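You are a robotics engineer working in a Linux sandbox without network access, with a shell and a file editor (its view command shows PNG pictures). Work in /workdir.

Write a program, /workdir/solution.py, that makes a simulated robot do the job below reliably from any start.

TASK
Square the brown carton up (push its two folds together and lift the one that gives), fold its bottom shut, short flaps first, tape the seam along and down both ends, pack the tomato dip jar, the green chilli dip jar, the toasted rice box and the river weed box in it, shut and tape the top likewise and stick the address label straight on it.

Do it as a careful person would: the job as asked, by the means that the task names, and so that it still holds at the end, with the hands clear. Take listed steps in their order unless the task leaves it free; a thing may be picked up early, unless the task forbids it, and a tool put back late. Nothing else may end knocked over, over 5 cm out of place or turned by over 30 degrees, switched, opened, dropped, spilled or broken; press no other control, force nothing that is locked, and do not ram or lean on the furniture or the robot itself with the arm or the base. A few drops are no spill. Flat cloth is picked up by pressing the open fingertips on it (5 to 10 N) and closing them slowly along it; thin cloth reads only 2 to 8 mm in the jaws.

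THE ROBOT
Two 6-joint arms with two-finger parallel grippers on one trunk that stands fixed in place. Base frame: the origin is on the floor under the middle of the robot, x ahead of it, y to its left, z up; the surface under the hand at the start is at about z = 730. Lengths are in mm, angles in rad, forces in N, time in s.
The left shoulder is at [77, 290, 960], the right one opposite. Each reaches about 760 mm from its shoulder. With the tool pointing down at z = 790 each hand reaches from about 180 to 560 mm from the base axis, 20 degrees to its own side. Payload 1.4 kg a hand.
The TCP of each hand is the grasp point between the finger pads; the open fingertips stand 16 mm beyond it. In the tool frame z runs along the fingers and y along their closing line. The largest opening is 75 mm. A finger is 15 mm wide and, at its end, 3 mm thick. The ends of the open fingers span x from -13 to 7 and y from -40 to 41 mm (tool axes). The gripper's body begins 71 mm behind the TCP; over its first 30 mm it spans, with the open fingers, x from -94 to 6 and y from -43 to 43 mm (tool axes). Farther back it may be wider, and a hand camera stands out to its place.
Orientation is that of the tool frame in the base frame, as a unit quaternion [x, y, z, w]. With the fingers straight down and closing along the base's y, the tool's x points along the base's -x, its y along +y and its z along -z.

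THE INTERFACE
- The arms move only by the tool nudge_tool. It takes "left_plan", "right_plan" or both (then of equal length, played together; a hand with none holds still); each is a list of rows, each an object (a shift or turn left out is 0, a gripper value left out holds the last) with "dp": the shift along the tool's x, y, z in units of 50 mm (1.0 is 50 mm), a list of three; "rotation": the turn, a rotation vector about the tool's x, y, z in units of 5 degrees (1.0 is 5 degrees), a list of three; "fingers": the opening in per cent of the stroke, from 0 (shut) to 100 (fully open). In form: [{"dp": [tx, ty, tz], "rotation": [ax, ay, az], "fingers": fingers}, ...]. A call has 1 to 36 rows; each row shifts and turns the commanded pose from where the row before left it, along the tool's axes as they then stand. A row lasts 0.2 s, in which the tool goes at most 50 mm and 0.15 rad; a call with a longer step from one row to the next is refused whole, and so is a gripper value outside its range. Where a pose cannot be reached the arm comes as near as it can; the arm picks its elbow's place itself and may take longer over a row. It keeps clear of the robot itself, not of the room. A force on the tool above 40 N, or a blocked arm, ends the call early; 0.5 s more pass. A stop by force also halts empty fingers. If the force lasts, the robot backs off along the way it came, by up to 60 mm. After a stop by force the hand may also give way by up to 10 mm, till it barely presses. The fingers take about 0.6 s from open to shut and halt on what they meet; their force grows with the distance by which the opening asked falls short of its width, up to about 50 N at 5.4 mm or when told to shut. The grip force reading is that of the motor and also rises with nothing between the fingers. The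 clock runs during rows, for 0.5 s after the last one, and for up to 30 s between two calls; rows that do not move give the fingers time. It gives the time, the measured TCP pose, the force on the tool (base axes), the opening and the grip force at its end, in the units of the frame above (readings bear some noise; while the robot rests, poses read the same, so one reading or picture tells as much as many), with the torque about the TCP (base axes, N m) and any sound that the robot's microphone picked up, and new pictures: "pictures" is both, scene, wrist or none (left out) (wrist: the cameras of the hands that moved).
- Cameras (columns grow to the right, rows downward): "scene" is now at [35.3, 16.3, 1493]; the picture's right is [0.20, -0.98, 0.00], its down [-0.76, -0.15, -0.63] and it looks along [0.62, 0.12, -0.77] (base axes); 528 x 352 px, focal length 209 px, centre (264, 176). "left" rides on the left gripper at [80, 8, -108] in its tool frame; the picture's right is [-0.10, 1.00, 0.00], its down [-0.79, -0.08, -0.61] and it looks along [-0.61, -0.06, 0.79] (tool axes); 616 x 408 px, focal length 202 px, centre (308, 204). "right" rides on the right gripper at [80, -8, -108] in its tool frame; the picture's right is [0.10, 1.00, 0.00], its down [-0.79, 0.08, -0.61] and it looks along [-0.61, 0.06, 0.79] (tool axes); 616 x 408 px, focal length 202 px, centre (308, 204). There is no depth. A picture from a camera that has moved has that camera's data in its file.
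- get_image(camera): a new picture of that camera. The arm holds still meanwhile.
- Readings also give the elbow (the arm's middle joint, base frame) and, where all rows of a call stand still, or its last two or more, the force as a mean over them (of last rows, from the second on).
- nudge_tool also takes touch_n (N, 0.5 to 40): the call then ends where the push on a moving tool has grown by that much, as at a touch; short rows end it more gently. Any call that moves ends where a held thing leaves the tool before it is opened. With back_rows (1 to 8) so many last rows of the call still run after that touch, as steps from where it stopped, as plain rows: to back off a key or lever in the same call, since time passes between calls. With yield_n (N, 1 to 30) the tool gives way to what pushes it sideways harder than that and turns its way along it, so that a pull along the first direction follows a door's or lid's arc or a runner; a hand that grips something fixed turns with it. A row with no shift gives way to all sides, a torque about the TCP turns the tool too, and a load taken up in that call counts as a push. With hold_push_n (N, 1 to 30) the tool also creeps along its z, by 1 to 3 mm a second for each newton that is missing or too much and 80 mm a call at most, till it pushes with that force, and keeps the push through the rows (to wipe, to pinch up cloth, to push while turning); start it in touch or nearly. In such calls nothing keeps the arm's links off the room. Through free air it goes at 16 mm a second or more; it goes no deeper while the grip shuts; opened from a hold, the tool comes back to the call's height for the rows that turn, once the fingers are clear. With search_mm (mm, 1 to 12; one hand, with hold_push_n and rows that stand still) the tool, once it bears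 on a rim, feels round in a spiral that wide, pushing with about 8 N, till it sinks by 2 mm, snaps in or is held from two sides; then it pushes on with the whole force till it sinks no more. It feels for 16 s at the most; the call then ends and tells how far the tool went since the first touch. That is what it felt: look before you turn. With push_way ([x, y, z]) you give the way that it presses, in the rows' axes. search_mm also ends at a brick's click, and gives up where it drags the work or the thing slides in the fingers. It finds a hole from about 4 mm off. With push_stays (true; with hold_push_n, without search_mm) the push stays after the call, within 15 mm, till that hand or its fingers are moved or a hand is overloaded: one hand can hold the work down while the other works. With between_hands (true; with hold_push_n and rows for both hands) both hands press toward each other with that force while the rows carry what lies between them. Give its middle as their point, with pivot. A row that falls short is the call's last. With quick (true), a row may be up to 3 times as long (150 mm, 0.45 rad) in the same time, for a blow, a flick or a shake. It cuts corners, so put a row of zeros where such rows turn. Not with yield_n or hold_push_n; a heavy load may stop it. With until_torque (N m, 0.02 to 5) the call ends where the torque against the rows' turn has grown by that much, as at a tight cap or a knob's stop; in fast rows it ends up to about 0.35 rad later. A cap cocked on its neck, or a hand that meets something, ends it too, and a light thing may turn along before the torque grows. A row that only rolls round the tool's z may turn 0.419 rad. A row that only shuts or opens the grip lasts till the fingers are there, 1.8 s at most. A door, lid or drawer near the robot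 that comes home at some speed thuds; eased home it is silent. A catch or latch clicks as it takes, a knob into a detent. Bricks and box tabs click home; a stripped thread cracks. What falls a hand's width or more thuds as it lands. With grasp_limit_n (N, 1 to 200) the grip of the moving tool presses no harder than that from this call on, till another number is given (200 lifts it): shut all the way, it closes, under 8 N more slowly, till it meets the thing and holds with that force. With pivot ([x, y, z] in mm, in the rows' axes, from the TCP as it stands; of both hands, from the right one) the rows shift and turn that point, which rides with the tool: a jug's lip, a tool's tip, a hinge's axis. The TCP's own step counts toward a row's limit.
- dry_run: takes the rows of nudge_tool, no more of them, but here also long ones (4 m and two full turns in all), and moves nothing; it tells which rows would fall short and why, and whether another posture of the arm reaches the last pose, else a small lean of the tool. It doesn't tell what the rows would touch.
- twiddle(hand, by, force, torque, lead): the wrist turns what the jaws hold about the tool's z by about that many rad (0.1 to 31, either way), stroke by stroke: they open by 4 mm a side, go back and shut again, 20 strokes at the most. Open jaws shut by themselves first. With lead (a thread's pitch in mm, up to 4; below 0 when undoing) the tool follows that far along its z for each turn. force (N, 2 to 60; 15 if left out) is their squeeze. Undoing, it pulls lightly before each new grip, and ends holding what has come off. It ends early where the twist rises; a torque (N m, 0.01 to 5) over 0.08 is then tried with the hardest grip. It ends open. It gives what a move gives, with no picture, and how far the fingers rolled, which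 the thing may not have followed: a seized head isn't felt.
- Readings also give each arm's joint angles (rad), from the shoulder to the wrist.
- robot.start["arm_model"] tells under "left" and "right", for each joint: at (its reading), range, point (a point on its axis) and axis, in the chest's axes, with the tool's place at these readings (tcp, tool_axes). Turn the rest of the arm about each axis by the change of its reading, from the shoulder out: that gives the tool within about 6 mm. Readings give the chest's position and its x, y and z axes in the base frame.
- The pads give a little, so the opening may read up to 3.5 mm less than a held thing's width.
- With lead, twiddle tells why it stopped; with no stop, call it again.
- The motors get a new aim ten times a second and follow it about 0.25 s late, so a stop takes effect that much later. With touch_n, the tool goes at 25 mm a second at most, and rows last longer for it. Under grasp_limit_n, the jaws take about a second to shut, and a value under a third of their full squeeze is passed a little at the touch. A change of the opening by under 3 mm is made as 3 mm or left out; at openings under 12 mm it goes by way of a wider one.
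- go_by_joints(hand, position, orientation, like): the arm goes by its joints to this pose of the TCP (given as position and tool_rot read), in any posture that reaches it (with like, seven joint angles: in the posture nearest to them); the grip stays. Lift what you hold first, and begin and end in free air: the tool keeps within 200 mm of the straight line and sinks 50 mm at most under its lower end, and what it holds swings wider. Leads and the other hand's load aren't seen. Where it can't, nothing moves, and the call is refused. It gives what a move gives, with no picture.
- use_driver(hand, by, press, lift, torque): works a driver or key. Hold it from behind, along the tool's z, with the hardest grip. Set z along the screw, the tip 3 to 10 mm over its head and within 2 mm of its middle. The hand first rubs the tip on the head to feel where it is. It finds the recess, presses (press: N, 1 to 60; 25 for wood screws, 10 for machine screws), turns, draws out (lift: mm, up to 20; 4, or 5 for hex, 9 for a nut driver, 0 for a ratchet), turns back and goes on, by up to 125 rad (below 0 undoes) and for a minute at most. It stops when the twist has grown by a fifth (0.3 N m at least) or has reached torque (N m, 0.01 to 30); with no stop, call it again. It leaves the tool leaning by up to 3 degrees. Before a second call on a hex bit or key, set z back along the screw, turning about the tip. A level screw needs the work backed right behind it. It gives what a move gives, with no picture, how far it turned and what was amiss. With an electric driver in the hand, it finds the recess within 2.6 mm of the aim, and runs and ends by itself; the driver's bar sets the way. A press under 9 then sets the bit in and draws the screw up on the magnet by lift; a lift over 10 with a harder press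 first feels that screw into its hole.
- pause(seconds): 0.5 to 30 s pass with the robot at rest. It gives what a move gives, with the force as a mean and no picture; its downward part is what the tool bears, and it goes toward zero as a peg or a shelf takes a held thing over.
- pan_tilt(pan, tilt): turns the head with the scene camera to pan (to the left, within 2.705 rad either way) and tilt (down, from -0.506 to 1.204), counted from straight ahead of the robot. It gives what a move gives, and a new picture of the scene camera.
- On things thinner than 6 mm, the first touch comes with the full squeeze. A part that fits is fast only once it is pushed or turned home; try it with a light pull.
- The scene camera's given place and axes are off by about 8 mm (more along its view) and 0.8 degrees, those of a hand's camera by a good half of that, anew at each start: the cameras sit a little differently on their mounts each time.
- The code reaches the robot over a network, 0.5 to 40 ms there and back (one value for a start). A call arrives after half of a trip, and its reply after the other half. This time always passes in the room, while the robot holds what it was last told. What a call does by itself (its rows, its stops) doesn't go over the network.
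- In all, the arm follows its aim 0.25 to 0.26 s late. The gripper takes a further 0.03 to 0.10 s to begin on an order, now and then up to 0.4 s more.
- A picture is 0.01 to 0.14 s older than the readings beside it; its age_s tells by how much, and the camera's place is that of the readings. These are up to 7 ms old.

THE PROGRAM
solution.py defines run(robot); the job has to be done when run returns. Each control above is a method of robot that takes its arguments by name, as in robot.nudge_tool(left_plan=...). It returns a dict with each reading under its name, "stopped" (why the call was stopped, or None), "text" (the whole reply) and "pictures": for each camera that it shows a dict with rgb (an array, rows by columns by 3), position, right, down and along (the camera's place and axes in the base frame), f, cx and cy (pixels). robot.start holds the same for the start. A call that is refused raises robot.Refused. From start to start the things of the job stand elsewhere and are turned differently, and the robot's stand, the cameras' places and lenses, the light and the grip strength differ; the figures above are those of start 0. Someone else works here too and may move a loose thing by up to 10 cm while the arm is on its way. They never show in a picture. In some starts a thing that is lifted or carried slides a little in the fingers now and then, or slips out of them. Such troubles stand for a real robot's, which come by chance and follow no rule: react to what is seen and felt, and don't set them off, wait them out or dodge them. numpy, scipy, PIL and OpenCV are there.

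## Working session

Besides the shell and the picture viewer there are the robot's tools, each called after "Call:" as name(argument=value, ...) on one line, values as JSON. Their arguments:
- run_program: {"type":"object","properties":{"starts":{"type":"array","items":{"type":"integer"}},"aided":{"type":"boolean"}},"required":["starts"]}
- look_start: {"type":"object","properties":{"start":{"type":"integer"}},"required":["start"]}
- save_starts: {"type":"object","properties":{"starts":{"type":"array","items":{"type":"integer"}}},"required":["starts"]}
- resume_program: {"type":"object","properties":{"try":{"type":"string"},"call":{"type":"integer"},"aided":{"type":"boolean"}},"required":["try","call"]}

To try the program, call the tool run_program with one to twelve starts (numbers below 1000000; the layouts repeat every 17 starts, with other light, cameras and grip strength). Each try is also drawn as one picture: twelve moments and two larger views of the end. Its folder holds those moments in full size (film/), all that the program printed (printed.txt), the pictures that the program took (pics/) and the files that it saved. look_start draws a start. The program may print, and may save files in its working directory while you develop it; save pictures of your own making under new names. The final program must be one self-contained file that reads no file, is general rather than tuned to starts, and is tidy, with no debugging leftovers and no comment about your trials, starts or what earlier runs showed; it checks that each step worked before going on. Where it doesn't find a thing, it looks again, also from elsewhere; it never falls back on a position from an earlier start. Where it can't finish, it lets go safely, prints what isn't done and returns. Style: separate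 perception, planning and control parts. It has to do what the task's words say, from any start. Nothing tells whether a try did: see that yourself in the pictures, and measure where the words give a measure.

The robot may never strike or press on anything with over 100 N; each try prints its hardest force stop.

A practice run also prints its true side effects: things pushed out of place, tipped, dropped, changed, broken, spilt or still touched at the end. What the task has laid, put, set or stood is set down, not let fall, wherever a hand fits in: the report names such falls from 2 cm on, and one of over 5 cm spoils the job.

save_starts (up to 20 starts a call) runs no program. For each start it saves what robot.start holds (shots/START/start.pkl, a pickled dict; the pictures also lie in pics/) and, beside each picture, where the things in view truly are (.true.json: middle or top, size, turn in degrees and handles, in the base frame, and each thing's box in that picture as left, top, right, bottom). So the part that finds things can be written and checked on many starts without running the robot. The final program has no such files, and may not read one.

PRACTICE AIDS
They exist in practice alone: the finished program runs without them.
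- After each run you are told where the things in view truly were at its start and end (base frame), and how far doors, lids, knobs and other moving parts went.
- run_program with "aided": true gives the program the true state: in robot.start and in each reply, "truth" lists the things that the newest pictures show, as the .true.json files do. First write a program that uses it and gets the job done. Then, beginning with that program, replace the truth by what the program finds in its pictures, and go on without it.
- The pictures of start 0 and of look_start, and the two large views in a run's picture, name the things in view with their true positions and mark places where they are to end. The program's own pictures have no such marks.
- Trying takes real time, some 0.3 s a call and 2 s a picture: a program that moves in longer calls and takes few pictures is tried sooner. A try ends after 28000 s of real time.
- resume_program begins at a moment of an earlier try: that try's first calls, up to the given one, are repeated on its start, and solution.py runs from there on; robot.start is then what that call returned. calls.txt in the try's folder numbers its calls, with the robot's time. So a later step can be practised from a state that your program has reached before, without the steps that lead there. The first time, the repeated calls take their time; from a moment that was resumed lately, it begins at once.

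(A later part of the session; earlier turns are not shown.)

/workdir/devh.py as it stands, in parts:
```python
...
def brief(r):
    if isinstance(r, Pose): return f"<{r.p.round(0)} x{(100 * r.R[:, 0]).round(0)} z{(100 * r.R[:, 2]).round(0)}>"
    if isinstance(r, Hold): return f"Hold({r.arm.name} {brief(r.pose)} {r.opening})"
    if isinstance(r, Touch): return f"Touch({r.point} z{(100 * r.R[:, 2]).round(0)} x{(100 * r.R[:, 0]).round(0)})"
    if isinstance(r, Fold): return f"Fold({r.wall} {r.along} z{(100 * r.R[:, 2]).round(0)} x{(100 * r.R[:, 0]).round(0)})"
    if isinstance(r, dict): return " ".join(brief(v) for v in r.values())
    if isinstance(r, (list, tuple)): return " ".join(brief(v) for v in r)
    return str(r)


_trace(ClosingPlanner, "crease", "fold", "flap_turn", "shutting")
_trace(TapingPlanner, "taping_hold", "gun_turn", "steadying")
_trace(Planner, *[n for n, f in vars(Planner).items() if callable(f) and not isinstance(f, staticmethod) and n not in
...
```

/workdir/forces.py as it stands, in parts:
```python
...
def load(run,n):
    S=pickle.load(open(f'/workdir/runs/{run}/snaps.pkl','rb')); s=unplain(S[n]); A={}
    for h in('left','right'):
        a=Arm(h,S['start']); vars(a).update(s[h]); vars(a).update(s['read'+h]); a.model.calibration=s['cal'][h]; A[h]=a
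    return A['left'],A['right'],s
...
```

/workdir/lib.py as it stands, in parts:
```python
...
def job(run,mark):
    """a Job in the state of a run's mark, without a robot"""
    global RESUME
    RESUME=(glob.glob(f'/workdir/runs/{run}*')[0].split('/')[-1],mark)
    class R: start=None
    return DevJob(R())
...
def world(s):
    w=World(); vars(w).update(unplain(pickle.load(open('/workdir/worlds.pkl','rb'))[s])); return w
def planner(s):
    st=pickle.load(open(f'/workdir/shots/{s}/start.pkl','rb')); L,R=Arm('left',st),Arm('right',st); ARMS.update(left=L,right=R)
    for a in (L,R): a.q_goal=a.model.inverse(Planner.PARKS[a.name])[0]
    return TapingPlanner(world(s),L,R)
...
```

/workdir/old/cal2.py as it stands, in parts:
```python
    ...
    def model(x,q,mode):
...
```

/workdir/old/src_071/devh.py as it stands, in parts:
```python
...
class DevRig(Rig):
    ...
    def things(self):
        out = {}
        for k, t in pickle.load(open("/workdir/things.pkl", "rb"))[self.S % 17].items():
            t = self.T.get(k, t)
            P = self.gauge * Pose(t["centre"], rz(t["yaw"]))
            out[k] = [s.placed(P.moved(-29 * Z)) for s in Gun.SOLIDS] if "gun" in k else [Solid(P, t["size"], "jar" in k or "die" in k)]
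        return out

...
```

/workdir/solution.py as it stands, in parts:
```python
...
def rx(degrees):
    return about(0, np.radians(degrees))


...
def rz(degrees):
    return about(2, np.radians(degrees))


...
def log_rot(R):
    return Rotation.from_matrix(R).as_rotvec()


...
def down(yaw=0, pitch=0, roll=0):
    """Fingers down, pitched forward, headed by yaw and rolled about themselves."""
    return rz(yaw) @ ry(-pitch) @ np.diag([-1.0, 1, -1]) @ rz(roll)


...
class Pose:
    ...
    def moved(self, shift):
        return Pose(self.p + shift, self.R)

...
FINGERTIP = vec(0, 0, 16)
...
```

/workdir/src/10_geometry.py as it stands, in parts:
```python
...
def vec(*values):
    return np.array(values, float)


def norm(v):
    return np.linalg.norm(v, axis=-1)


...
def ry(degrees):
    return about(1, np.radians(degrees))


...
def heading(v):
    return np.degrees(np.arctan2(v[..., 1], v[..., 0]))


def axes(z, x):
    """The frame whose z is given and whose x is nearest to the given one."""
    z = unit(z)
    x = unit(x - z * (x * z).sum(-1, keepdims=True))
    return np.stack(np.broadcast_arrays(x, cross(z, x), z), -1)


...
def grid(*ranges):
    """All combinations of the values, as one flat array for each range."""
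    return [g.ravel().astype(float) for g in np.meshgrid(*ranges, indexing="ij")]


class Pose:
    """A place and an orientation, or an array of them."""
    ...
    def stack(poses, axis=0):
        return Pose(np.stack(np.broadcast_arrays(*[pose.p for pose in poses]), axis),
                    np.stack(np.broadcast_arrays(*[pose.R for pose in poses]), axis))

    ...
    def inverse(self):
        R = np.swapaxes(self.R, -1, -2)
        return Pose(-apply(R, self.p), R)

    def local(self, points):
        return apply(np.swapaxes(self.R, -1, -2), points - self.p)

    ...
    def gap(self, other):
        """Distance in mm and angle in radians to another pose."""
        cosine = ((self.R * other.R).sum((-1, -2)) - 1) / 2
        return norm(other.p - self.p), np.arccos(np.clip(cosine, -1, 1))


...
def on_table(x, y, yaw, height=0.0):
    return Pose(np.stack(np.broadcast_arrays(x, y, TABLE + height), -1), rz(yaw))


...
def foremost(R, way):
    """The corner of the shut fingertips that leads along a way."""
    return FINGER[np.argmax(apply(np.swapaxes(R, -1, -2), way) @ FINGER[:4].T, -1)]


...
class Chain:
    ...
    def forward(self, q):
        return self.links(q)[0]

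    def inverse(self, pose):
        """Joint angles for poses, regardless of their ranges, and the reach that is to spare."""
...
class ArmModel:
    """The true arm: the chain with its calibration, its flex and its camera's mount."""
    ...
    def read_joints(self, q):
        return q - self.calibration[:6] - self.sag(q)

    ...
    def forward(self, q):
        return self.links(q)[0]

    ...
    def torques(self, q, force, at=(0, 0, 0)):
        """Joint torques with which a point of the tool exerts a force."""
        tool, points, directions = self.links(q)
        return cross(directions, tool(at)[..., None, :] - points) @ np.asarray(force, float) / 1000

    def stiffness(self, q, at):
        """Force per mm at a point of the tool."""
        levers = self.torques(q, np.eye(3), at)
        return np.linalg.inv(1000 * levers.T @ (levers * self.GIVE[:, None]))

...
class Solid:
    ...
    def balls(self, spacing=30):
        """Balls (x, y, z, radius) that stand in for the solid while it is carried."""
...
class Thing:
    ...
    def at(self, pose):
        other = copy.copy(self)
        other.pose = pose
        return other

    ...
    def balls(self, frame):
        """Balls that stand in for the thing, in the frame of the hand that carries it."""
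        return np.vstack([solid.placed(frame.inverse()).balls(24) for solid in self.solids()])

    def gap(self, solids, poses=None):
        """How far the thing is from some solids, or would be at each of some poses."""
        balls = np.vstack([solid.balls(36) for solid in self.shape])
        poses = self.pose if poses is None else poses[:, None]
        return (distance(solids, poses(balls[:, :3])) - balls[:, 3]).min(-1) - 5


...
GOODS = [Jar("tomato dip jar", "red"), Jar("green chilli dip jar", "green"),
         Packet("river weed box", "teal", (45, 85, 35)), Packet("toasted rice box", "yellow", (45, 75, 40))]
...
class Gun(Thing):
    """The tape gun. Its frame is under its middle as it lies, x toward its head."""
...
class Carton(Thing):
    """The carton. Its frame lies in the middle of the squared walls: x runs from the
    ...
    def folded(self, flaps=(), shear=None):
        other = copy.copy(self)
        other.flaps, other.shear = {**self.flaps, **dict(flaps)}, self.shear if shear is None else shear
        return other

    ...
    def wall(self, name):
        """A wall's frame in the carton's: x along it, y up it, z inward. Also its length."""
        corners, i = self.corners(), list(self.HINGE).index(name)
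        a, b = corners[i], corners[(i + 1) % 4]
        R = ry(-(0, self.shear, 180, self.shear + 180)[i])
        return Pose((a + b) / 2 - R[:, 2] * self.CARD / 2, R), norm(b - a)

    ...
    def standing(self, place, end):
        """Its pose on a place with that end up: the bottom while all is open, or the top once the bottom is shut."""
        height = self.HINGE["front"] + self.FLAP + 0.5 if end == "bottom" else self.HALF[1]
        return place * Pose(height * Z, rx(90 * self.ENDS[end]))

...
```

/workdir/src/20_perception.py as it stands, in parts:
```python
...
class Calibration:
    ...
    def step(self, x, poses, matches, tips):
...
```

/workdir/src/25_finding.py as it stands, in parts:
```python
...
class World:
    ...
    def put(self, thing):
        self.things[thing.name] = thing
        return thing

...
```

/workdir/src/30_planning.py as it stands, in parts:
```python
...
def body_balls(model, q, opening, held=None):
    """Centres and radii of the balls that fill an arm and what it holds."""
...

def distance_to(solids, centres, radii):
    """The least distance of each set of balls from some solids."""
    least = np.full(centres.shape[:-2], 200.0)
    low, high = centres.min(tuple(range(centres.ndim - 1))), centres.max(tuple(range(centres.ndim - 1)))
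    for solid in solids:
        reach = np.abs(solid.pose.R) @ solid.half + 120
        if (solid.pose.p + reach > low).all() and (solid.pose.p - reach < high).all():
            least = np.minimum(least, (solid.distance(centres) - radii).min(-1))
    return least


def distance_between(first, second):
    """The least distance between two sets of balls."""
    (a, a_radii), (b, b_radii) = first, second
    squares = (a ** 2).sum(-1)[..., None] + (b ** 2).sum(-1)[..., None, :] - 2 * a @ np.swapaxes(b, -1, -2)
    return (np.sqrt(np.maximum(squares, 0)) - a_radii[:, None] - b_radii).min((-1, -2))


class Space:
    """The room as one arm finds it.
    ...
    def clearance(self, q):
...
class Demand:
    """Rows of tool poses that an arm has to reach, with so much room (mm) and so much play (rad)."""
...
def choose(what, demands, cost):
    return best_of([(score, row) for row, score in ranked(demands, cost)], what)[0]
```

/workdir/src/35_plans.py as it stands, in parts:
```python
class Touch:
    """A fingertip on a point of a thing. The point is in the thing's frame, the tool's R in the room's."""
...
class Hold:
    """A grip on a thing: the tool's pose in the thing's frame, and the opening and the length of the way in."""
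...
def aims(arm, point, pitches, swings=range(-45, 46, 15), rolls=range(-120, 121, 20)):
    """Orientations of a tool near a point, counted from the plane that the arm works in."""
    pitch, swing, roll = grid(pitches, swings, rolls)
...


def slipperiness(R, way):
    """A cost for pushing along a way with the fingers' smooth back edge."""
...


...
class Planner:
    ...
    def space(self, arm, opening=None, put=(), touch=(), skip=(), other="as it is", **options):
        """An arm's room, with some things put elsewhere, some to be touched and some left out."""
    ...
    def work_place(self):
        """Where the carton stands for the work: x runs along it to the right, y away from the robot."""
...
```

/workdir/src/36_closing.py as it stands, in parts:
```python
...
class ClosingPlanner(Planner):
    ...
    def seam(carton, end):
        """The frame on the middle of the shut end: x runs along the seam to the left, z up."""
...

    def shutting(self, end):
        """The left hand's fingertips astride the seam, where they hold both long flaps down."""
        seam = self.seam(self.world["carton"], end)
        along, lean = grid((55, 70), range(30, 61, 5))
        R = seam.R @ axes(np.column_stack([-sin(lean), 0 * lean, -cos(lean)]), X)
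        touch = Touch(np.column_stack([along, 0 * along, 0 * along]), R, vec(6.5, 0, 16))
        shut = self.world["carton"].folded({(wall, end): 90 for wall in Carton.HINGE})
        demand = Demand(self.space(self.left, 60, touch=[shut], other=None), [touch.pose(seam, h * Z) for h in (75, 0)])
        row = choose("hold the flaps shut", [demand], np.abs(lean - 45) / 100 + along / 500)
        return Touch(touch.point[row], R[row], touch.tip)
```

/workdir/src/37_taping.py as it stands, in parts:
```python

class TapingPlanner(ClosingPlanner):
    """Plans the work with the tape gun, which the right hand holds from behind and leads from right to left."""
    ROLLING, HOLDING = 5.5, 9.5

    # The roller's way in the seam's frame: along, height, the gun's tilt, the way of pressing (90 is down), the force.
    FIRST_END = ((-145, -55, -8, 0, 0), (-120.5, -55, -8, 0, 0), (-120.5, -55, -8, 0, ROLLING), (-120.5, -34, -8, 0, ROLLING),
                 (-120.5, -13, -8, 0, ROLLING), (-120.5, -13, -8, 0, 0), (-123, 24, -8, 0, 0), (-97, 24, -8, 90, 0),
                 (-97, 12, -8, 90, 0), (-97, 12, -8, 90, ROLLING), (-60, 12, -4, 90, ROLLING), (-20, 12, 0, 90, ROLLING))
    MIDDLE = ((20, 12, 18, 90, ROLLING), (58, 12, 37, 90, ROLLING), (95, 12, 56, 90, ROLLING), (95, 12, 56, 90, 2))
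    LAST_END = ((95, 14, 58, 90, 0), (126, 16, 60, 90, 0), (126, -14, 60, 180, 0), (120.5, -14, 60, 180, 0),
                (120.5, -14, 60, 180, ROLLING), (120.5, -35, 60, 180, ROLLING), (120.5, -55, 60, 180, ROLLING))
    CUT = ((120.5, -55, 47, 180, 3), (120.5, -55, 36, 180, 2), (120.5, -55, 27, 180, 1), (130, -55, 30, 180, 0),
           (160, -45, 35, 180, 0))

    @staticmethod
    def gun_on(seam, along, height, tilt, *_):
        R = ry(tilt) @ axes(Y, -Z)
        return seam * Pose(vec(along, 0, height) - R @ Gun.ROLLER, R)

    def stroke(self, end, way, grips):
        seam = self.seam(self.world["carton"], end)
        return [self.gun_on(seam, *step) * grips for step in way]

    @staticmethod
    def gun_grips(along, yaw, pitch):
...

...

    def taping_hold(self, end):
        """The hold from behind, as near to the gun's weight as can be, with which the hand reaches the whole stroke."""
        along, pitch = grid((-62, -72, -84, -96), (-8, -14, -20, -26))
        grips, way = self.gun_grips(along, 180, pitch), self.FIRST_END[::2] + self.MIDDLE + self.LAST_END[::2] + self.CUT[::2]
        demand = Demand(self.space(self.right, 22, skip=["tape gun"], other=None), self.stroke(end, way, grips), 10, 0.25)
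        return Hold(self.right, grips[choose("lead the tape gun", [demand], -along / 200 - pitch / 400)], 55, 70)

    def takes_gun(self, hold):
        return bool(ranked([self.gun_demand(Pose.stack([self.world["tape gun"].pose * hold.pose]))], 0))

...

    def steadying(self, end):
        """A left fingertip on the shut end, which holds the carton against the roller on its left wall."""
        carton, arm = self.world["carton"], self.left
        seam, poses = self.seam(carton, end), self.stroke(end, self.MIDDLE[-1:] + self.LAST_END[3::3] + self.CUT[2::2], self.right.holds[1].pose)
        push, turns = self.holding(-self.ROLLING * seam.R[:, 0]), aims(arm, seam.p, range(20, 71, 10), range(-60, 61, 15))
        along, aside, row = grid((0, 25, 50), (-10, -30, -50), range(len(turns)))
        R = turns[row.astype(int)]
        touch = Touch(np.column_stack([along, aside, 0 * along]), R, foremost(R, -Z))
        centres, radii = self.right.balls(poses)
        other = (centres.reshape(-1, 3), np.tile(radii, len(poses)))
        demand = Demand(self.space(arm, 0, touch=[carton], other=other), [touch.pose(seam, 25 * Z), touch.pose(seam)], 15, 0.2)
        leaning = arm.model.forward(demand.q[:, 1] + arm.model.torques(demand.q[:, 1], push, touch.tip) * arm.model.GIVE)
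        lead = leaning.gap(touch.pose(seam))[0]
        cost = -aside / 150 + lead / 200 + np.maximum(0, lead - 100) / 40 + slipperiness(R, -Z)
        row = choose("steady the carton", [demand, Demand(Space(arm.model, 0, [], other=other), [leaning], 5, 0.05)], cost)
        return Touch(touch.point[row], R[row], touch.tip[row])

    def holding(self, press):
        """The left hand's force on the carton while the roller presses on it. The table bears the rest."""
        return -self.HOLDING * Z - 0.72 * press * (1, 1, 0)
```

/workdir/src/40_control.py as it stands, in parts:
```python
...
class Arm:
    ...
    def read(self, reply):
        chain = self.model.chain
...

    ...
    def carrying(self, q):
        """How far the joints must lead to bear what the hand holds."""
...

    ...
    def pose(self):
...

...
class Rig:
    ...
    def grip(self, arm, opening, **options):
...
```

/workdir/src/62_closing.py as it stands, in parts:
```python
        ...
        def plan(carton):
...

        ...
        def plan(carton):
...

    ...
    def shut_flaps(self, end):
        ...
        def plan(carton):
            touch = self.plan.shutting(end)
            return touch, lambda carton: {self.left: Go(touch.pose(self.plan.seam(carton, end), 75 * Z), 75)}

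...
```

View /workdir/pics/a.png

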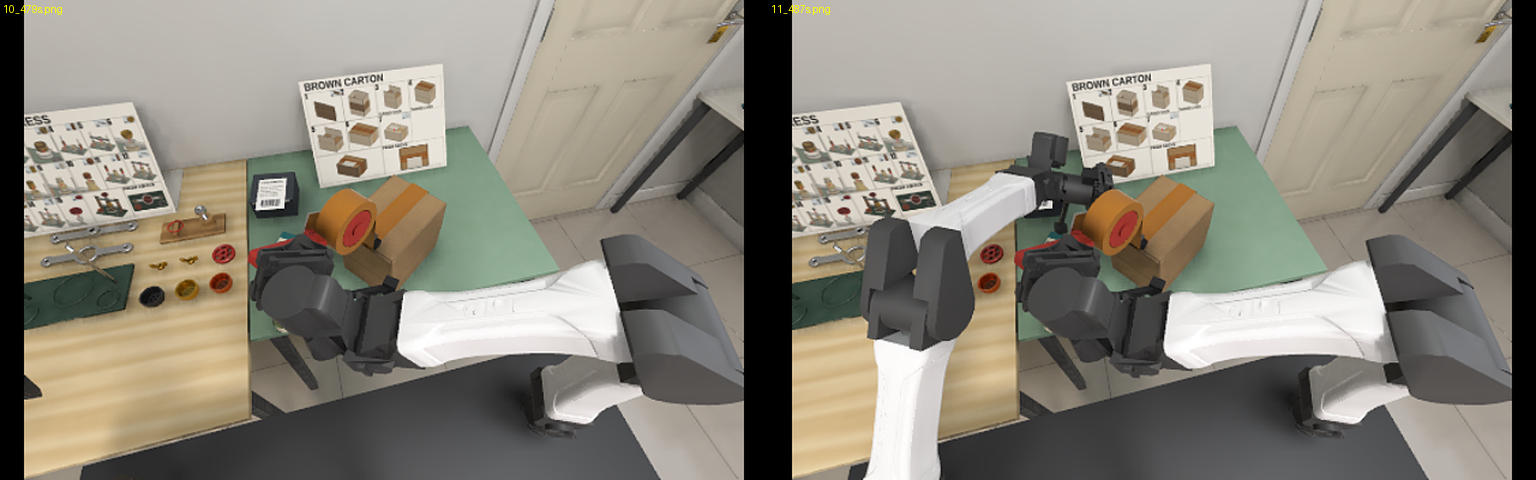

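```bash
cd /workdir && cat > t.py <<'E'
from lib import *
j=job('093','ready'); L,R=j.left,j.right; P=j.plan
S=P.seam(j.carton,'bottom'); g=R.holds[1].pose
t=P.steadying('bottom')
q=L.model.inverse(t.pose(S,10*Z))[0]; G=P.gun_on(S,*P.MIDDLE[-1])*g; qr=R.model.inverse(G)[0]
print(L.model.calibration[:9]*([57]*6+[1]*3),R.model.calibration[:9]*([57]*6+[1]*3))
def nominal(a,q,push,at,op):
    m=ArmModel(a.model.chain,Pose()); qc=a.model.read_joints(q)+a.model.torques(q,push,at)*a.model.GIVE+a.carrying(q); return body_balls(m,qc,op)
ro=g.inverse()(Gun.ROLLER)
print('nominal gap',distance_between(nominal(L,q,0*Z,t.tip,0),nominal(R,qr,-2*Z,ro,22)))
ql=L.model.inverse(t.pose(S))[0]
for tilt in (52,60,70,80,90):
  o=[]
  for u,h,f in ((95,12,0),(120.5,-14,0),(120.5,-14,5.5),(120.5,-55,5.5)):
    G=P.gun_on(S,u,h,tilt)*g; qr,m=R.model.inverse(G); pr=-f*S.R[:,0]
    o.append((round(float(m),2),int(distance_between(body_balls(L.model,ql,0),body_balls(R.model,qr,22,R.held))),int(distance_between(nominal(L,ql,P.holding(pr),t.tip,0),nominal(R,qr,pr,ro,22)))))
  print(tilt,o)
E
python t.py
```

```text
[-0.2 -0.3 -0.4  0.1 -0.4 -2.5 -3.8 -3.1  0.6] [-0.3 -0.8  0.9  3.9 -1.1 -1.8 17.1 -1.3  0.8]
nominal gap 30.661939652047195
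52 [(0.44, 26, 43), (0.42, 16, 17), (0.42, 16, 37), (0.33, 35, 47)]
60 [(0.4, 17, 16), (0.41, 28, 5), (0.41, 28, 28), (0.33, 40, 45)]
70 [(0.36, 30, 15), (0.39, 38, 11), (0.39, 38, 26), (0.35, 46, 54)]
80 [(0.33, 34, 24), (0.4, 47, 28), (0.4, 47, 48), (0.32, 54, 73)]
90 [(0.17, 34, 50), (0.14, 50, 52), (0.14, 50, 70), (0.03, 64, 94)]
```

```bash
cd /workdir && python - <<'E'
s=open('/workdir/src/37_taping.py').read()
i=s.index("    MIDDLE ="); k=s.index("    @staticmethod\n    def gun_on")
s=s[:i]+'''    MIDDLE = ((20, 12, 18, 90, ROLLING), (58, 12, 37, 90, ROLLING), (95, 12, 56, 90, ROLLING), (95, 13, 58, 90, 0),
              (124, 15, 70, 90, 0), (124, -14, 82, 180, 0))
    LAST_END = ((120.5, -14, 82, 180, 0), (120.5, -14, 82, 180, ROLLING), (120.5, -38, 78, 180, ROLLING),
                (120.5, -62, 74, 180, ROLLING), (121, -62, 74, 180, 0))
    CUT = ((122, -62, 47, 180, 0), (123, -62, 36, 180, 0), (125, -62, 26, 180, 0), (160, -50, 35, 180, 0))

'''+s[k:]
i=s.index("    def steadying"); k=s.index("    def holding")
s=s[:i]+'''    def steadying(self, end, grip):
        """A left fingertip on the shut end, which holds the carton against the roller on its left wall.

        The robot keeps its arms apart by their commands, which lead the pressing hands by far."""
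        carton, left, right = self.world["carton"], self.left, self.right
        seam, poses = self.seam(carton, end), self.stroke(end, self.LAST_END[::3], grip)
        turns = aims(left, seam.p, range(20, 71, 10), range(-60, 61, 15))
        along, aside, row = grid((0, 25, 50), (-10, -30, -50), range(len(turns)))
        R = turns[row.astype(int)]
        touch = Touch(np.column_stack([along, aside, 0 * along]), R, foremost(R, -Z))
        demands = [Demand(self.space(left, 0, touch=[carton], other=joined(right.balls(poses, 22))),
                          [touch.pose(seam, 25 * Z), touch.pose(seam)], 15, 0.2)]
        for press in (0 * X, -self.ROLLING * seam.R[:, 0]):
            other = body_balls(right.model, right.model.inverse(right.model.leading(
                Pose.stack(poses), press, grip.local(Gun.ROLLER)))[0], 22)
            leading = left.model.leading(touch.pose(seam), self.holding(press, self.LIGHT), touch.tip)
            demands.append(Demand(Space(left.model, 0, [], other=joined(other)), [leading], 55, 0.05))
        lead = leading.gap(touch.pose(seam))[0]
        row = choose("steady the carton", demands,
                     -aside / 200 + lead / 400 + np.maximum(0, lead - 105) / 40 + slipperiness(R, -Z))
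        return Touch(touch.point[row], R[row], touch.tip[row])

    def holding(self, press, least=HOLDING):
        """The left hand's force on the carton while the roller presses on it. The table bears the rest."""
        sideways = press * (1, 1, 0)
        return -np.interp(norm(sideways), (0, self.ROLLING), (least, self.HOLDING)) * Z - 0.72 * sideways
'''
s=s.replace("ROLLING, HOLDING = 5.5, 9.5","ROLLING, HOLDING, LIGHT = 5.5, 9.5, 2.0")
s=s.replace("self.MIDDLE + self.LAST_END[::2] + self.CUT[::2]","self.MIDDLE + self.LAST_END[::3] + self.CUT[::2]")
open('/workdir/src/37_taping.py','w').write(s)
s=open('/workdir/src/10_geometry.py').read()
s=s.replace('''    def stiffness(self, q, at):''','''    def leading(self, pose, force, at):
        """Where the command stands while a point of the tool at a pose exerts a force."""
        q = self.inverse(pose)[0]
        return self.forward(q + self.torques(q, force, at) * self.GIVE)

    def stiffness(self, q, at):''')
open('/workdir/src/10_geometry.py','w').write(s)
s=open('/workdir/src/30_planning.py').read()
s=s.replace('''def distance_to(solids''','''def joined(balls):
    """Rows of sets of balls as one set."""
    centres, radii = balls
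    return centres.reshape(-1, 3), np.tile(radii, len(centres))


def distance_to(solids''')
open('/workdir/src/30_planning.py','w').write(s)
E
cat > t.py <<'E'
from lib import *
print([(s,*(lambda p:(int(p.p[0]),int(p.p[1]),round(heading(p.R[:,0]))))(planner(s).work_place())) for s in range(17) if s in pickle.load(open('worlds.pkl','rb'))])
P=planner(5); L,R=P.left,P.right
for g in GOODS: del P.world.things[g.name]
c=Carton(Pose(),90).folded({(w,'bottom'):90 for w in Carton.HINGE})
def nominal(a,pose,push,at,op): return body_balls(a.model,a.model.inverse(a.model.leading(pose,push,at))[0],op)
for x,y in ((440,-160),(480,-160),(520,-160),(560,-160),(480,-220),(480,-110)):
 for yaw in (-40,-46,-52,-58):
  o=[]
  for end in ('bottom','top'):
    k=c if end=='bottom' else c.folded({(w,'top'):90 for w in Carton.HINGE})
    P.world.put(k.at(k.standing(on_table(x,y,yaw),end))); S=P.seam(P.world['carton'],end); R.held=None
    try:
        h=P.taping_hold(end); g=h.pose; R.held=Gun().at(Pose()).balls(g)
        m=R.model.inverse(Pose.stack(P.stroke(end,P.FIRST_END+P.MIDDLE+P.LAST_END+P.CUT,g)))[1]
        t=P.steadying(end,g); ro=g.local(Gun.ROLLER); gaps=[]
        for st in P.LAST_END[:4:1]:
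            pr=-st[4]*S.R[:,0]; gaps.append(int(distance_between(nominal(L,t.pose(S),P.holding(pr,2),t.tip,0),nominal(R,P.gun_on(S,*st)*g,pr,ro,22))))
        o.append(f"g{g.p[0]:.0f},{np.degrees(np.arcsin(g.R[0,2])):.0f} m{m.min():.2f}@{m.argmin()} {t.point[:2]} z{(t.R[:,2]*10).round()} {gaps} lead{L.model.leading(t.pose(S),P.holding(-5.5*S.R[:,0]),t.tip).gap(t.pose(S))[0]:.0f}".replace('. ',' ').replace('.]',']'))
    except Trouble as e: o.append(str(e))
  print(x,y,yaw,' | '.join(o))
E
python t.py
```

```text
[(0, 460, -160, -52), (1, 480, -160, -52), (2, 470, -160, -52), (3, 480, -160, -52), (4, 500, -160, -52), (5, 490, -160, -52), (6, 500, -160, -52), (7, 480, -160, -52), (8, 480, -160, -52), (9, 480, -160, -52), (10, 440, -160, -52), (11, 480, -160, -52), (12, 480, -160, -52), (13, 510, -160, -52), (14, 480, -160, -52), (15, 450, -160, -52), (16, 460, -160, -52)]
440 -160 -40 no way was found to lead the tape gun | no way was found to lead the tape gun
440 -160 -46 no way was found to lead the tape gun | no way was found to lead the tape gun
440 -160 -52 no way was found to lead the tape gun | no way was found to lead the tape gun
440 -160 -58 g-72,8 m0.14@25 [ 50 -30] z[ 0 -8 -6] [57, 73, 67, 60] lead105 | no way was found to lead the tape gun
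480 -160 -40 no way was found to lead the tape gun | no way was found to lead the tape gun
480 -160 -46 g-62,20 m0.14@23 [ 50 -10] z[ 0 -7 -7] [74, 81, 83, 79] lead99 | no way was found to lead the tape gun
480 -160 -52 g-62,20 m0.28@23 [ 50 -10] z[ 0 -7 -7] [58, 63, 65, 69] lead104 | no way was found to lead the tape gun
480 -160 -58 g-62,14 m0.28@25 [ 50 -10] z[-2 -9 -5] [45, 51, 54, 60] lead92 | no way was found to lead the tape gun
520 -160 -40 no way was found to lead the tape gun | no way was found to lead the tape gun
520 -160 -46 g-72,14 m0.12@23 [ 50 -10] z[ 0 -7 -7] [61, 66, 73, 80] lead107 | no way was found to lead the tape gun
520 -160 -52 g-62,14 m0.24@23 [ 50 -10] z[-1 -9 -5] [48, 50, 56, 64] lead96 | no way was found to lead the tape gun
520 -160 -58 g-62,8 m0.27@25 [ 50 -30] z[-1 -9 -4] [56, 59, 66, 71] lead100 | no way was found to lead the tape gun
560 -160 -40 no way was found to lead the tape gun | no way was found to lead the tape gun
560 -160 -46 g-62,8 m0.10@21 [ 50 -10] z[-0 -9 -4] [58, 58, 65, 74] lead99 | no way was found to lead the tape gun
560 -160 -52 g-62,8 m0.24@23 [ 50 -30] z[-0 -9 -4] [44, 48, 56, 64] lead105 | no way was found to lead the tape gun
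560 -160 -58 g-62,8 m0.38@21 [ 50 -30] z[  0 -10  -2] [31, 24, 29, 36] lead101 | no way was found to lead the tape gun
480 -220 -40 no way was found to lead the tape gun | no way was found to lead the tape gun
480 -220 -46 no way was found to lead the tape gun | no way was found to lead the tape gun
480 -220 -52 g-84,20 m0.13@21 [ 50 -10] z[-2 -9 -5] [51, 53, 58, 65] lead104 | no way was found to lead the tape gun
480 -220 -58 g-62,26 m0.29@17 [ 50 -30] z[-2 -9 -4] [47, 46, 49, 52] lead103 | no way was found to lead the tape gun
480 -110 -40 no way was found to lead the tape gun | no way was found to lead the tape gun
480 -110 -46 g-62,26 m0.12@6 [ 50 -10] z[-1 -9 -5] [49, 64, 65, 67] lead94 | no way was found to lead the tape gun
480 -110 -52 g-62,14 m0.33@25 [ 50 -30] z[ 1 -8 -6] [54, 68, 63, 57] lead104 | no way was found to lead the tape gun
480 -110 -58 g-62,8 m0.34@25 [ 50 -10] z[-1 -9 -5] [44, 49, 55, 61] lead87 | no way was found to lead the tape gun
```

```bash
cd /workdir && cat > t.py <<'E'
from lib import *
np.set_printoptions(precision=2)
P=planner(5); L,R=P.left,P.right
for g in GOODS: del P.world.things[g.name]
c=Carton(Pose(),90).folded({(w,e):90 for w in Carton.HINGE for e in Carton.ENDS})
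steps=[(-145,-55,-8),(-123,24,-8),(95,12,56),(124,-14,82),(120,-14,70),(120,-14,60),(120,-62,74),(120,-62,66),(120,-62,58),(122,-62,47),(125,-62,26)]
print(steps)
for x,y,yaw in ((480,-160,-52),(520,-160,-52),(480,-160,-60),(520,-160,-60),(480,-110,-56)):
  P.world.put(c.at(c.standing(on_table(x,y,yaw),'top'))); S=P.seam(P.world['carton'],'top')
  for al,pi in ((-62,-14),(-62,-26),(-62,-38),(-96,-26)):
    g=P.gun_grips(al,180,pi); q,m=R.model.inverse(Pose.stack([P.gun_on(S,*s)*g for s in steps]))
    sp=P.space(R,22,skip=['tape gun'],other=None); lim=np.minimum(q-R.model.chain.low,R.model.chain.high-q).argmin(1)+1
    print(x,y,yaw,al,pi,' '.join(f"{a*100:.0f}j{k}/{min(b,99):.0f}" for a,k,b in zip(m,lim,sp.clearance(q))))
E
python t.py
```

```text
[(-145, -55, -8), (-123, 24, -8), (95, 12, 56), (124, -14, 82), (120, -14, 70), (120, -14, 60), (120, -62, 74), (120, -62, 66), (120, -62, 58), (122, -62, 47), (125, -62, 26)]
480 -160 -52 -62 -14 60j5/99 63j5/99 12j3/73 10j4/-46 22j3/11 16j3/40 10j4/-52 20j3/-15 13j3/17 7j3/50 0j3/81
480 -160 -52 -62 -26 69j5/99 72j5/99 33j3/69 32j5/-37 40j3/4 36j3/29 37j5/-43 37j3/-7 31j3/16 26j3/33 20j3/76
480 -160 -52 -62 -38 54j4/99 24j4/99 50j5/74 13j5/-35 26j5/-1 40j5/32 22j5/-38 32j5/-13 43j5/0 51j3/30 44j3/83
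480 -160 -52 -96 -26 69j5/99 54j5/99 44j3/53 26j5/-32 35j5/0 46j5/33 32j5/-37 39j5/-13 42j3/1 36j3/32 30j3/86
520 -160 -52 -62 -14 62j5/99 65j5/99 19j3/99 11j4/-47 27j3/14 22j3/60 11j4/-54 24j4/-15 19j3/20 13j3/62 10j3/92
520 -160 -52 -62 -26 65j5/99 42j5/99 38j3/98 34j4/-36 43j3/28 40j3/62 43j4/-39 41j3/1 36j3/39 31j3/72 29j3/99
520 -160 -52 -62 -38 10j3/81 -17j3/79 57j5/96 21j5/-30 33j5/28 47j5/55 29j5/-32 38j5/11 50j5/39 56j3/63 53j3/99
520 -160 -52 -96 -26 44j5/98 15j3/98 48j3/86 35j5/-31 44j5/28 51j3/56 41j5/-34 48j5/10 45j3/39 41j3/65 38j3/99
480 -160 -60 -62 -14 66j3/99 75j5/99 33j3/84 28j4/-46 47j3/17 40j3/55 29j4/-51 41j4/-12 36j3/21 28j3/63 15j3/89
480 -160 -60 -62 -26 78j5/99 81j5/99 52j5/79 25j5/-34 33j5/24 43j5/43 30j5/-39 37j5/1 46j5/34 49j3/48 36j3/84
480 -160 -60 -62 -38 89j5/99 61j4/99 43j5/82 8j5/-30 22j5/14 35j5/42 17j5/-32 27j5/10 38j5/20 54j5/44 61j3/91
480 -160 -60 -96 -26 78j5/99 81j5/99 47j5/73 20j5/-31 29j5/15 39j5/44 26j5/-34 33j5/10 41j5/21 55j5/46 46j3/94
520 -160 -60 -62 -14 74j5/99 77j5/99 40j3/99 30j4/-47 50j4/15 46j3/62 31j4/-45 42j4/-13 43j3/24 35j3/67 25j3/92
520 -160 -60 -62 -26 80j5/99 82j5/99 60j5/99 33j5/-34 41j5/35 51j5/79 38j5/-30 45j5/15 54j5/51 55j3/87 45j3/99
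520 -160 -60 -62 -38 53j4/99 22j4/99 49j5/99 14j5/-6 27j5/48 40j5/72 22j5/3 32j5/30 43j5/60 60j5/80 71j3/99
520 -160 -60 -96 -26 79j5/99 55j5/99 55j5/97 28j5/-29 37j5/42 47j5/74 34j5/-24 40j5/18 49j5/60 63j5/81 55j3/99
480 -110 -56 -62 -14 69j3/99 80j3/99 43j3/75 35j4/-46 54j5/16 51j3/47 36j4/-52 47j4/-15 47j3/19 38j3/56 24j3/85
480 -110 -56 -62 -26 82j5/99 86j5/99 53j5/71 27j5/-36 35j5/14 45j5/35 32j5/-39 38j5/-5 47j5/24 60j3/40 46j3/79
480 -110 -56 -62 -38 90j5/99 55j4/99 44j5/70 9j5/-33 23j5/4 36j5/36 18j5/-32 28j5/-2 38j5/9 54j5/36 72j3/86
480 -110 -56 -96 -26 82j5/99 85j5/99 49j5/57 22j5/-32 31j5/5 40j5/38 27j5/-34 34j5/-2 43j5/10 56j5/38 56j3/89
```

```bash
cd /workdir && python - <<'E'
s=open('/workdir/src/37_taping.py').read()
i=s.index("class TapingPlanner"); k=s.index("    @staticmethod\n    def gun_grips")
s=s[:i]+'''class Stroke:
    """The way of the gun's roller over a shut end: up the right wall, along the seam and down the left wall.

    A step is: along the seam, height over it, the gun's tilt, the way of pressing (90 is down), and the force.
    The roller goes round the corners unloaded, since the soft arm would let it snap over them."""
    FORCE = 5.5

    def __init__(self, end, hold, tilt):
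        self.end, self.hold, force = end, hold, self.FORCE
        self.first = ((-145, -60, -8, 0, 0), (-120.5, -60, -8, 0, 0), (-120.5, -60, -8, 0, force), (-120.5, -36, -8, 0, force),
                      (-120.5, -13, -8, 0, force), (-120.5, -13, -8, 0, 0), (-123, 24, -8, 0, 0), (-97, 24, -8, 90, 0),
                      (-97, 12, -8, 90, 0), (-97, 12, -8, 90, force), (-60, 12, -4, 90, force), (-20, 12, 0, 90, force))
        self.middle = ((20, 12, 18, 90, force), (58, 12, 37, 90, force), (95, 12, 56, 90, force), (95, 13, 57, 90, 0),
                       (124, 15, (57 + tilt) / 2, 90, 0), (124, -14, tilt, 180, 0))
        low = np.maximum(tilt - 8, 57)
        self.last = ((120.5, -14, tilt, 180, 0), (120.5, -14, tilt, 180, force), (120.5, -38, (tilt + low) / 2, 180, force),
                     (120.5, -62, low, 180, force), (121, -62, low, 180, 0))
        self.cut = ((122, -62, 47, 180, 0), (123, -62, 36, 180, 0), (125, -62, 26, 180, 0), (160, -50, 35, 180, 0))

    def poses(self, carton, steps):
        """The tool's poses at some steps."""
        seam, turns = carton.seam(self.end), [ry(step[2]) @ axes(Y, -Z) for step in steps]
        return [seam * Pose(vec(step[0], 0, step[1]) - R @ Gun.ROLLER, R) * self.hold.pose for step, R in zip(steps, turns)]


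class TapingPlanner(ClosingPlanner):
    """Plans the work with the tape gun, which the right hand holds from behind."""
    HOLDING, LIGHT = 9.5, 2.0

'''+s[k:]
i=s.index("    def taping_hold"); k=s.index("    def takes_gun")
s=s[:i]+'''    def stroke(self, end):
        """The stroke that is within reach with a hold near the gun's weight, and its handle low under the left arm."""
        along, pitch, tilt = grid((-62, -76, -90), range(-8, -33, -6), (58, 66, 74, 82))
        strokes = Stroke(end, Hold(self.right, self.gun_grips(along, 180, pitch), 55, 70), tilt)
        poses = strokes.poses(self.world["carton"], strokes.first[::6] + strokes.middle[::2] + strokes.last[::3] + strokes.cut[::2])
        demand = Demand(self.space(self.right, 22, skip=["tape gun"], other=None), poses, 20, 0.25)
        row = choose("lead the tape gun", [demand], -along / 200 - pitch / 400 - tilt / 100)
        return Stroke(end, Hold(self.right, strokes.hold.pose[row], 55, 70), tilt[row])

'''+s[k:]
s=s.replace("def steadying(self, end, grip):","def steadying(self, stroke):")
s=s.replace("seam, poses = self.seam(carton, end), self.stroke(end, self.LAST_END[::3], grip)","seam, poses = carton.seam(stroke.end), stroke.poses(carton, stroke.last[::3])")
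s=s.replace("grip.local(Gun.ROLLER)","stroke.hold.pose.local(Gun.ROLLER)").replace("self.ROLLING","Stroke.FORCE")
open('/workdir/src/37_taping.py','w').write(s)

s=open('/workdir/src/36_closing.py').read()
i=s.index("    @staticmethod\n    def seam"); k=s.index("    def shutting")
s=s[:i]+s[k:]
s=s.replace('self.seam(self.world["carton"], end)','self.world["carton"].seam(end)')
open('/workdir/src/36_closing.py','w').write(s)
s=open('/workdir/src/62_closing.py').read()
s=s.replace('self.plan.seam(carton, end)','carton.seam(end)')
open('/workdir/src/62_closing.py','w').write(s)
s=open('/workdir/src/10_geometry.py').read()
s=s.replace('''    @staticmethod
    def long_walls''','''    def seam(self, end):
        """The frame on the middle of the shut upper end: x runs along the seam to the left, z up."""
        return Pose(self.pose((0, self.ENDS[end] * self.HALF[1], 0)), axes(Z, -self.pose.R[:, 0]))

    @staticmethod
    def long_walls''')
open('/workdir/src/10_geometry.py','w').write(s)
E
sed -i 's/"taping_hold"/"stroke"/; s/    if isinstance(r, dict): return " ".join/    if isinstance(r, Stroke): return f"Stroke({brief(r.hold)} {r.last[0][2]})"\n&/' devh.py
cat > t.py <<'E'
from lib import *
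P=planner(5); L,R=P.left,P.right
for g in GOODS: del P.world.things[g.name]
c=Carton(Pose(),90).folded({(w,'bottom'):90 for w in Carton.HINGE})
def nominal(a,pose,push,at,op): return body_balls(a.model,a.model.inverse(a.model.leading(pose,push,at))[0],op)
for x,y in ((440,-160),(440,-120),(480,-160),(480,-120),(520,-160),(520,-120),(550,-140)):
 for yaw in (-50,-56,-62):
  o=[]
  for end in ('bottom','top'):
    k=c if end=='bottom' else c.folded({(w,'top'):90 for w in Carton.HINGE})
    k=P.world.put(k.at(k.standing(on_table(x,y,yaw),end))); S=k.seam(end); R.held=None
    try:
        s=P.stroke(end); g=s.hold.pose; 
        q,m=R.model.inverse(Pose.stack(s.poses(k,s.first+s.middle+s.last+s.cut))); cl=P.space(R,22,skip=['tape gun'],other=None).clearance(q).min()
        R.held=Gun().at(Pose()).balls(g); o.append(f"g{g.p[0]:.0f},{np.degrees(np.arcsin(g.R[0,2])):.0f} t{s.last[0][2]:.0f} m{m.min():.2f} c{cl:.0f}")
        t=P.steadying(s); ro=g.local(Gun.ROLLER); gaps=[]
        for st in s.last[:2]:
            pr=-st[4]*S.R[:,0]; gaps.append(int(distance_between(nominal(L,t.pose(S),P.holding(pr,2),t.tip,0),nominal(R,s.poses(k,[st])[0],pr,ro,22))))
        o[-1]+=(f" {t.point[:2]} z{(t.R[:,2]*10).round()} {gaps} l{L.model.leading(t.pose(S),P.holding(-5.5*S.R[:,0]),t.tip).gap(t.pose(S))[0]:.0f}".replace('. ',' ').replace('.]',']'))
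    except Trouble as e: o.append(str(e)[20:])
  print(x,y,yaw,' | '.join(o))
E
python t.py
```

```text
440 -160 -50 g-62,20 t58 m0.20 c17 [ 50 -50] z[ 0 -8 -6] [57, 63] l96 | lead the tape gun
440 -160 -56 g-62,26 t66 m0.31 c22 [ 50 -30] z[ -1 -10  -2] [36, 34] l85 | lead the tape gun
440 -160 -62 g-62,14 t74 m0.28 c27 [ 50 -30] z[ -1 -10  -2] [37, 38] l85 | g-76,14 t58 m0.14 c13 [ 50 -30] z[-2 -9 -4] [31, 33] l89
440 -120 -50 g-62,32 t58 m0.34 c17 [ 50 -30] z[ -1 -10  -2] [31, 39] l73 | lead the tape gun
440 -120 -56 g-62,14 t66 m0.31 c20 [ 50 -30] z[-1 -9 -4] [40, 50] l87 | g-62,14 t58 m0.13 c6 [ 50 -30] z[-2 -9 -5] [54, 63] l88
440 -120 -62 g-62,8 t74 m0.30 c28 [ 50 -50] z[-1 -9 -4] [39, 44] l92 | g-62,14 t58 m0.22 c19 [ 50 -50] z[-1 -9 -4] [38, 38] l89
480 -160 -50 g-62,20 t74 m0.23 c20 [ 50 -30] z[ 1 -8 -6] [60, 70] l101 | g-62,26 t58 m0.17 c13 [ 50 -50] z[ 1 -8 -6] [54, 59] l100
480 -160 -56 g-62,14 t82 m0.25 c22 [ 50 -10] z[ 0 -7 -7] [55, 55] l104 | g-62,26 t66 m0.28 c19 [ 50 -10] z[-3 -9 -2] [31, 29] l85
480 -160 -62 g-62,14 t82 m0.35 c23 [ 50 -30] z[-1 -9 -4] [38, 37] l96 | g-62,20 t66 m0.29 c30 [ 50 -10] z[-3 -9 -2] [13, 13] l85
480 -120 -50 g-62,14 t74 m0.27 c22 [ 50 -50] z[ 1 -8 -6] [62, 73] l103 | g-62,20 t66 m0.19 c14 [ 50 -50] z[ 0 -7 -7] [65, 67] l106
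480 -120 -56 g-62,14 t82 m0.37 c22 [ 50 -10] z[-1 -9 -5] [43, 48] l88 | g-62,20 t66 m0.31 c26 [ 50 -30] z[-1 -9 -4] [37, 37] l88
480 -120 -62 g-62,14 t82 m0.42 c23 [ 50 -10] z[-3 -9 -2] [15, 14] l78 | g-62,14 t66 m0.33 c22 [ 50 -10] z[-3 -9 -2] [16, 15] l76
520 -160 -50 g-76,14 t82 m0.23 c24 [ 50 -10] z[-1 -9 -5] [54, 62] l102 | g-62,26 t66 m0.25 c38 [ 50 -30] z[-1 -9 -4] [42, 47] l98
520 -160 -56 g-62,14 t82 m0.33 c21 [ 50 -10] z[-1 -9 -4] [47, 52] l94 | g-62,20 t66 m0.26 c35 [ 50 -50] z[-1 -9 -4] [33, 33] l104
520 -160 -62 g-62,14 t82 m0.44 c22 [ 50 -50] z[ -0 -10  -2] [31, 33] l101 | g-62,26 t74 m0.36 c20 [ 50 -10] z[ 8 -1 -6] [10, 20] l118
520 -120 -50 g-62,14 t82 m0.34 c20 [ 50 -10] z[ 1 -7 -7] [56, 62] l104 | g-62,20 t66 m0.28 c30 [ 50 -50] z[ 2 -8 -6] [62, 60] l106
520 -120 -56 g-62,14 t82 m0.46 c21 [ 50 -30] z[-0 -9 -4] [44, 44] l96 | g-62,14 t66 m0.30 c22 [ 50 -10] z[ -2 -10  -2] [28, 28] l85
520 -120 -62 g-62,14 t82 m0.50 c23 [ 50 -10] z[ 9  1 -4] [11, 19] l103 | g-62,26 t74 m0.33 c20 [ 50 -10] z[ 8  2 -5] [16, 19] l102
550 -140 -50 g-62,8 t74 m0.24 c47 [ 50 -30] z[-0 -9 -4] [42, 46] l101 | g-62,20 t66 m0.29 c35 [ 50 -50] z[-0 -9 -4] [41, 44] l106
550 -140 -56 g-62,14 t82 m0.47 c21 [ 50 -30] z[-0 -9 -4] [43, 39] l102 | g-62,14 t66 m0.32 c26 [ 50 -30] z[-0 -9 -4] [15, 15] l100
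550 -140 -62 g-62,8 t82 m0.49 c22 [ 50 -50] z[  0 -10  -2] [28, 23] l103 | g-62,26 t74 m0.40 c29 [ 50 -10] z[ 8 -1 -6] [21, 17] l119
```

```bash
cd /workdir && cat > x.py <<'E'
RESUME=('093_start*','ready')
def main(j):
    L,R=j.left,j.right; P=j.plan; rnd=np.random.default_rng(0); out=[]
    def rows(a,qs):
        c=a.command; o=[]
        for q in qs:
            p=a.model.chain.forward(q); s=c.inverse()*p; c=p
            o.append({'dp':(s.p/50).tolist(),'rotation':(np.degrees(log_rot(s.R))/5).tolist()})
        return o
    c=j.carton; park=L.model.inverse(P.PARKS['left'])[0]
    while len(out)<70:
        end='bottom'; k=c.at(c.standing(on_table(rnd.uniform(460,530),rnd.uniform(-170,-110),rnd.uniform(-60,-48)),end).moved(-74*rnd.integers(2)*Z))
        s=Stroke(end,R.holds[1],rnd.choice((58,66,74,82))); G=s.poses(k,s.last[:1])[0]
        qr,m=R.model.inverse(R.model.leading(G,-rnd.choice((0,5.5))*k.seam(end).R[:,0],R.holds[1].pose.local(Gun.ROLLER)))
        T=Touch(vec(50,-30,0),down(heading(k.pose.p-L.model.chain.base),rnd.uniform(30,70))@rx(rnd.uniform(-60,0))@rz(rnd.uniform(-60,60)),FINGERTIP)
        ql,m2=L.model.inverse(L.model.leading(T.pose(k.seam(end)),-rnd.uniform(2,9)*Z,FINGERTIP))
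        if min(m,m2)<.1: continue
        qs=[ql+vec(d,0,0,0,0,0) for d in np.arange(.3,-.25,-.02)]
        r=j.rig.robot.dry_run(left_plan=rows(L,[park,park,park]+qs),right_plan=rows(R,[R.q_command,(qr+R.q_command)/2]+[qr]*(1+len(qs))))
        out.append((qr,qs,r.get('text','')))
    pickle.dump(out,open('probe.pkl','wb')); print(out[0][2][:600])
E
cat src/*.py devh.py x.py > solution.py
```

```text
(no output)
```

Call:
resume_program(try="093_start5", call=380, aided=true)

```text
start 5: the program ran to its end; ended at 435 s after 70 calls; force stops 0; side effects: carton back bottom is still touched; carton front bottom is still touched; ct gun is still touched; picture: runs/095_start5/film.png
truly, at the start (base frame, mm): brown carton middle [442.0, -131.0, 732.0], turned -83.0 degrees; tomato dip jar middle [474.0, 133.0, 763.0], turned -75.0 degrees; brown carton inside top [400.0, -136.0, 808.0], turned -83.0 degrees; green chilli dip jar middle [381.0, 132.0, 763.0], turned -157.0 degrees; toasted rice box middle [627.0, 25.0, 750.0], turned 73.0 degrees; river weed box middle [582.0, 121.0, 747.0], turned -123.0 degrees; address label middle [736.0, 132.0, 805.0], turned -97.0 degrees; brown carton left bottom flap middle [356.0, -112.0, 738.0], turned to 0.0 degrees (shut 90.0, open 0.0); brown carton front bottom flap middle [356.0, -142.0, 732.0], turned to 0.0 degrees (shut 90.0, open 0.0); brown carton left wall middle [438.0, -101.0, 738.0], turned to 2.0 degrees (shut 90.0, open 0.0); brown carton back bottom flap middle [376.0, -291.0, 741.0], turned to 0.0 degrees (shut 90.0, open 0.0); black die middle [516.0, 440.0, 742.0], turned -90.0 degrees; brass die middle [516.0, 360.0, 742.0], turned -90.0 degrees; brown carton back wall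 middle [461.0, -280.0, 741.0], turned to 178.0 degrees (shut 90.0, open 0.0); brown carton left top flap middle [520.0, -91.0, 738.0], turned to 0.0 degrees (shut 90.0, open 0.0); brown carton front top flap middle [528.0, -120.0, 732.0], turned to 0.0 degrees (shut 90.0, open 0.0)
truly, at the end (base frame, mm): brown carton middle [447.0, -203.0, 854.0], turned -52.0 degrees; tomato dip jar middle [464.0, 170.0, 763.0], turned -75.0 degrees; brown carton inside top [507.0, -156.0, 896.0], turned -52.0 degrees; green chilli dip jar middle [381.0, 132.0, 763.0], turned -157.0 degrees; toasted rice box middle [627.0, 25.0, 750.0], turned 73.0 degrees; river weed box middle [582.0, 121.0, 747.0], turned -123.0 degrees; address label middle [736.0, 132.0, 805.0], turned -97.0 degrees; brown carton left bottom flap middle [465.0, -102.0, 898.0], turned to 90.0 degrees (shut 90.0, open 0.0); brown carton left wall middle [442.0, -72.0, 854.0], turned to 89.9 degrees (shut 90.0, open 0.0); brown carton back bottom flap middle [538.0, -132.0, 902.0], turned to 90.2 degrees (shut 90.0, open 0.0); brown carton front bottom flap middle [477.0, -180.0, 902.0], turned to 90.3 degrees (shut 90.0, open 0.0); red tape gun middle [640.0, -322.0, 978.0], turned 123.0 degrees; brown carton back wall middle [568.0, -108.0, 854.0], turned to 90.1 degrees (shut 90.0, open 0.0); brown carton left top flap middle [442.0, -72.0, 771.0], turned to 0.0 degrees (shut 90.0, open 0.0); brown carton front top flap middle [447.0, -203.0, 768.0], turned to 1.2 degrees (shut 90.0, open 0.0); carton leaflet middle [897.0, -211.0, 863.0], turned -89.0 degrees
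truly, parts that move: brown carton left bottom flap turns from 90 (shut) to 0 (open) degrees: 0 at the start, 0 to 90 on the way, 90 at the end; brown carton front bottom flap turns from 90 (shut) to 0 (open) degrees: 0 at the start, 0 to 90.3 on the way, 90.3 at the end; brown carton left wall turns from 90 (shut) to 0 (open) degrees: 2 at the start, 2 to 89.9 on the way, 89.9 at the end; brown carton back bottom flap turns from 90 (shut) to 0 (open) degrees: 0 at the start, 0 to 90.2 on the way, 90.2 at the end; brown carton back wall turns from 90 (shut) to 0 (open) degrees: 178 at the start, 90.1 to 178 on the way, 90.1 at the end; brown carton left top flap turns from 90 (shut) to 0 (open) degrees: 0 at the start, 0 to 0 on the way, 0 at the end; brown carton front top flap turns from 90 (shut) to 0 (open) degrees: 0 at the start, 0 to 1.2 on the way, 1.2 at the end
left hand would fall short: row 4, 5, 6, 7, 8, 9, 10, 11, 12, 13, 14, 15, 16, 17, 18, 19, 20, 21, 22, 23, 24, 25, 26, 27, 28, 29, 30, 31 (row 4: the arm would meet the other arm; short by 383.0 mm and 1.065 rad; another posture of the arm reaches the last pose)
calls 380
```

```bash
cd /workdir && cat > t.py <<'E'
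from lib import *
import re
j=job('093','ready'); L,R=j.left,j.right
N={a:ArmModel(a.model.chain,Pose()) for a in (L,R)}
res=[]
for qr,qs,t in pickle.load(open('runs/095_start5/probe.pkl','rb')):
    rows=[int(x) for m in re.findall(r'would fall short: row ([\d, ]+)',t) for x in m.replace(',',' ').split()]
    first=re.findall(r'\(row (\d+): ([^;]*); short by ([\d.]+)',t)
    a=body_balls(N[L],np.array(qs),0); b=body_balls(N[R],qr,22); bg=body_balls(N[R],qr,22,R.held)
    d=distance_between(a,b); dg=distance_between(a,bg)
    if not rows: print('none',d.min().round()); continue
    i=min(rows)-4
    if i<=0: res.append(('early',)); print('early',first[0][:2],d[0].round(),end='; '); continue
    D=norm(a[0][i][:,None]-b[0])-a[1][:,None]-b[1]; u,v=np.unravel_index(D.argmin(),D.shape)
    print(f"\n{first[0][1][-9:]} {first[0][2]} d {d[i-1]:.0f}>{d[i]:.0f} gun {dg[i-1]:.0f}>{dg[i]:.0f} L{u-len(a[1])} R{v-len(b[1])}",end=' ')
E
python t.py | cut -c1-200
```

```text
early ('4', 'the arm would meet the other arm') -58.0; early ('4', 'the arm would meet the other arm') -4.0; early ('4', 'the arm would meet the other arm') -56.0; early ('4', 'the arm would meet the 
early ('4', 'the arm would meet the other arm') -38.0; early ('4', 'the arm would meet the other arm') 7.0; early ('4', 'the arm would meet the other arm') -8.0; early ('4', 'the arm would meet the ot
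early ('4', 'the arm would meet the other arm') -51.0; early ('4', 'the arm would meet the other arm') -24.0; early ('4', 'the arm would meet the other arm') -34.0; early ('4', 'the arm would meet the
early ('4', 'the arm would meet the other arm') -32.0; early ('4', 'the arm would meet the other arm') -51.0; 
```

```bash
cd /workdir && sed -i 's/qs=\[ql+vec(d,0,0,0,0,0)/qs=[ql-vec(d,0,0,0,0,0)/; s/len(out)<70/len(out)<50/' x.py && cat src/*.py devh.py x.py > solution.py; sed -i 's/095_start5/096_start5/' t.py
```

```text
(no output)
```

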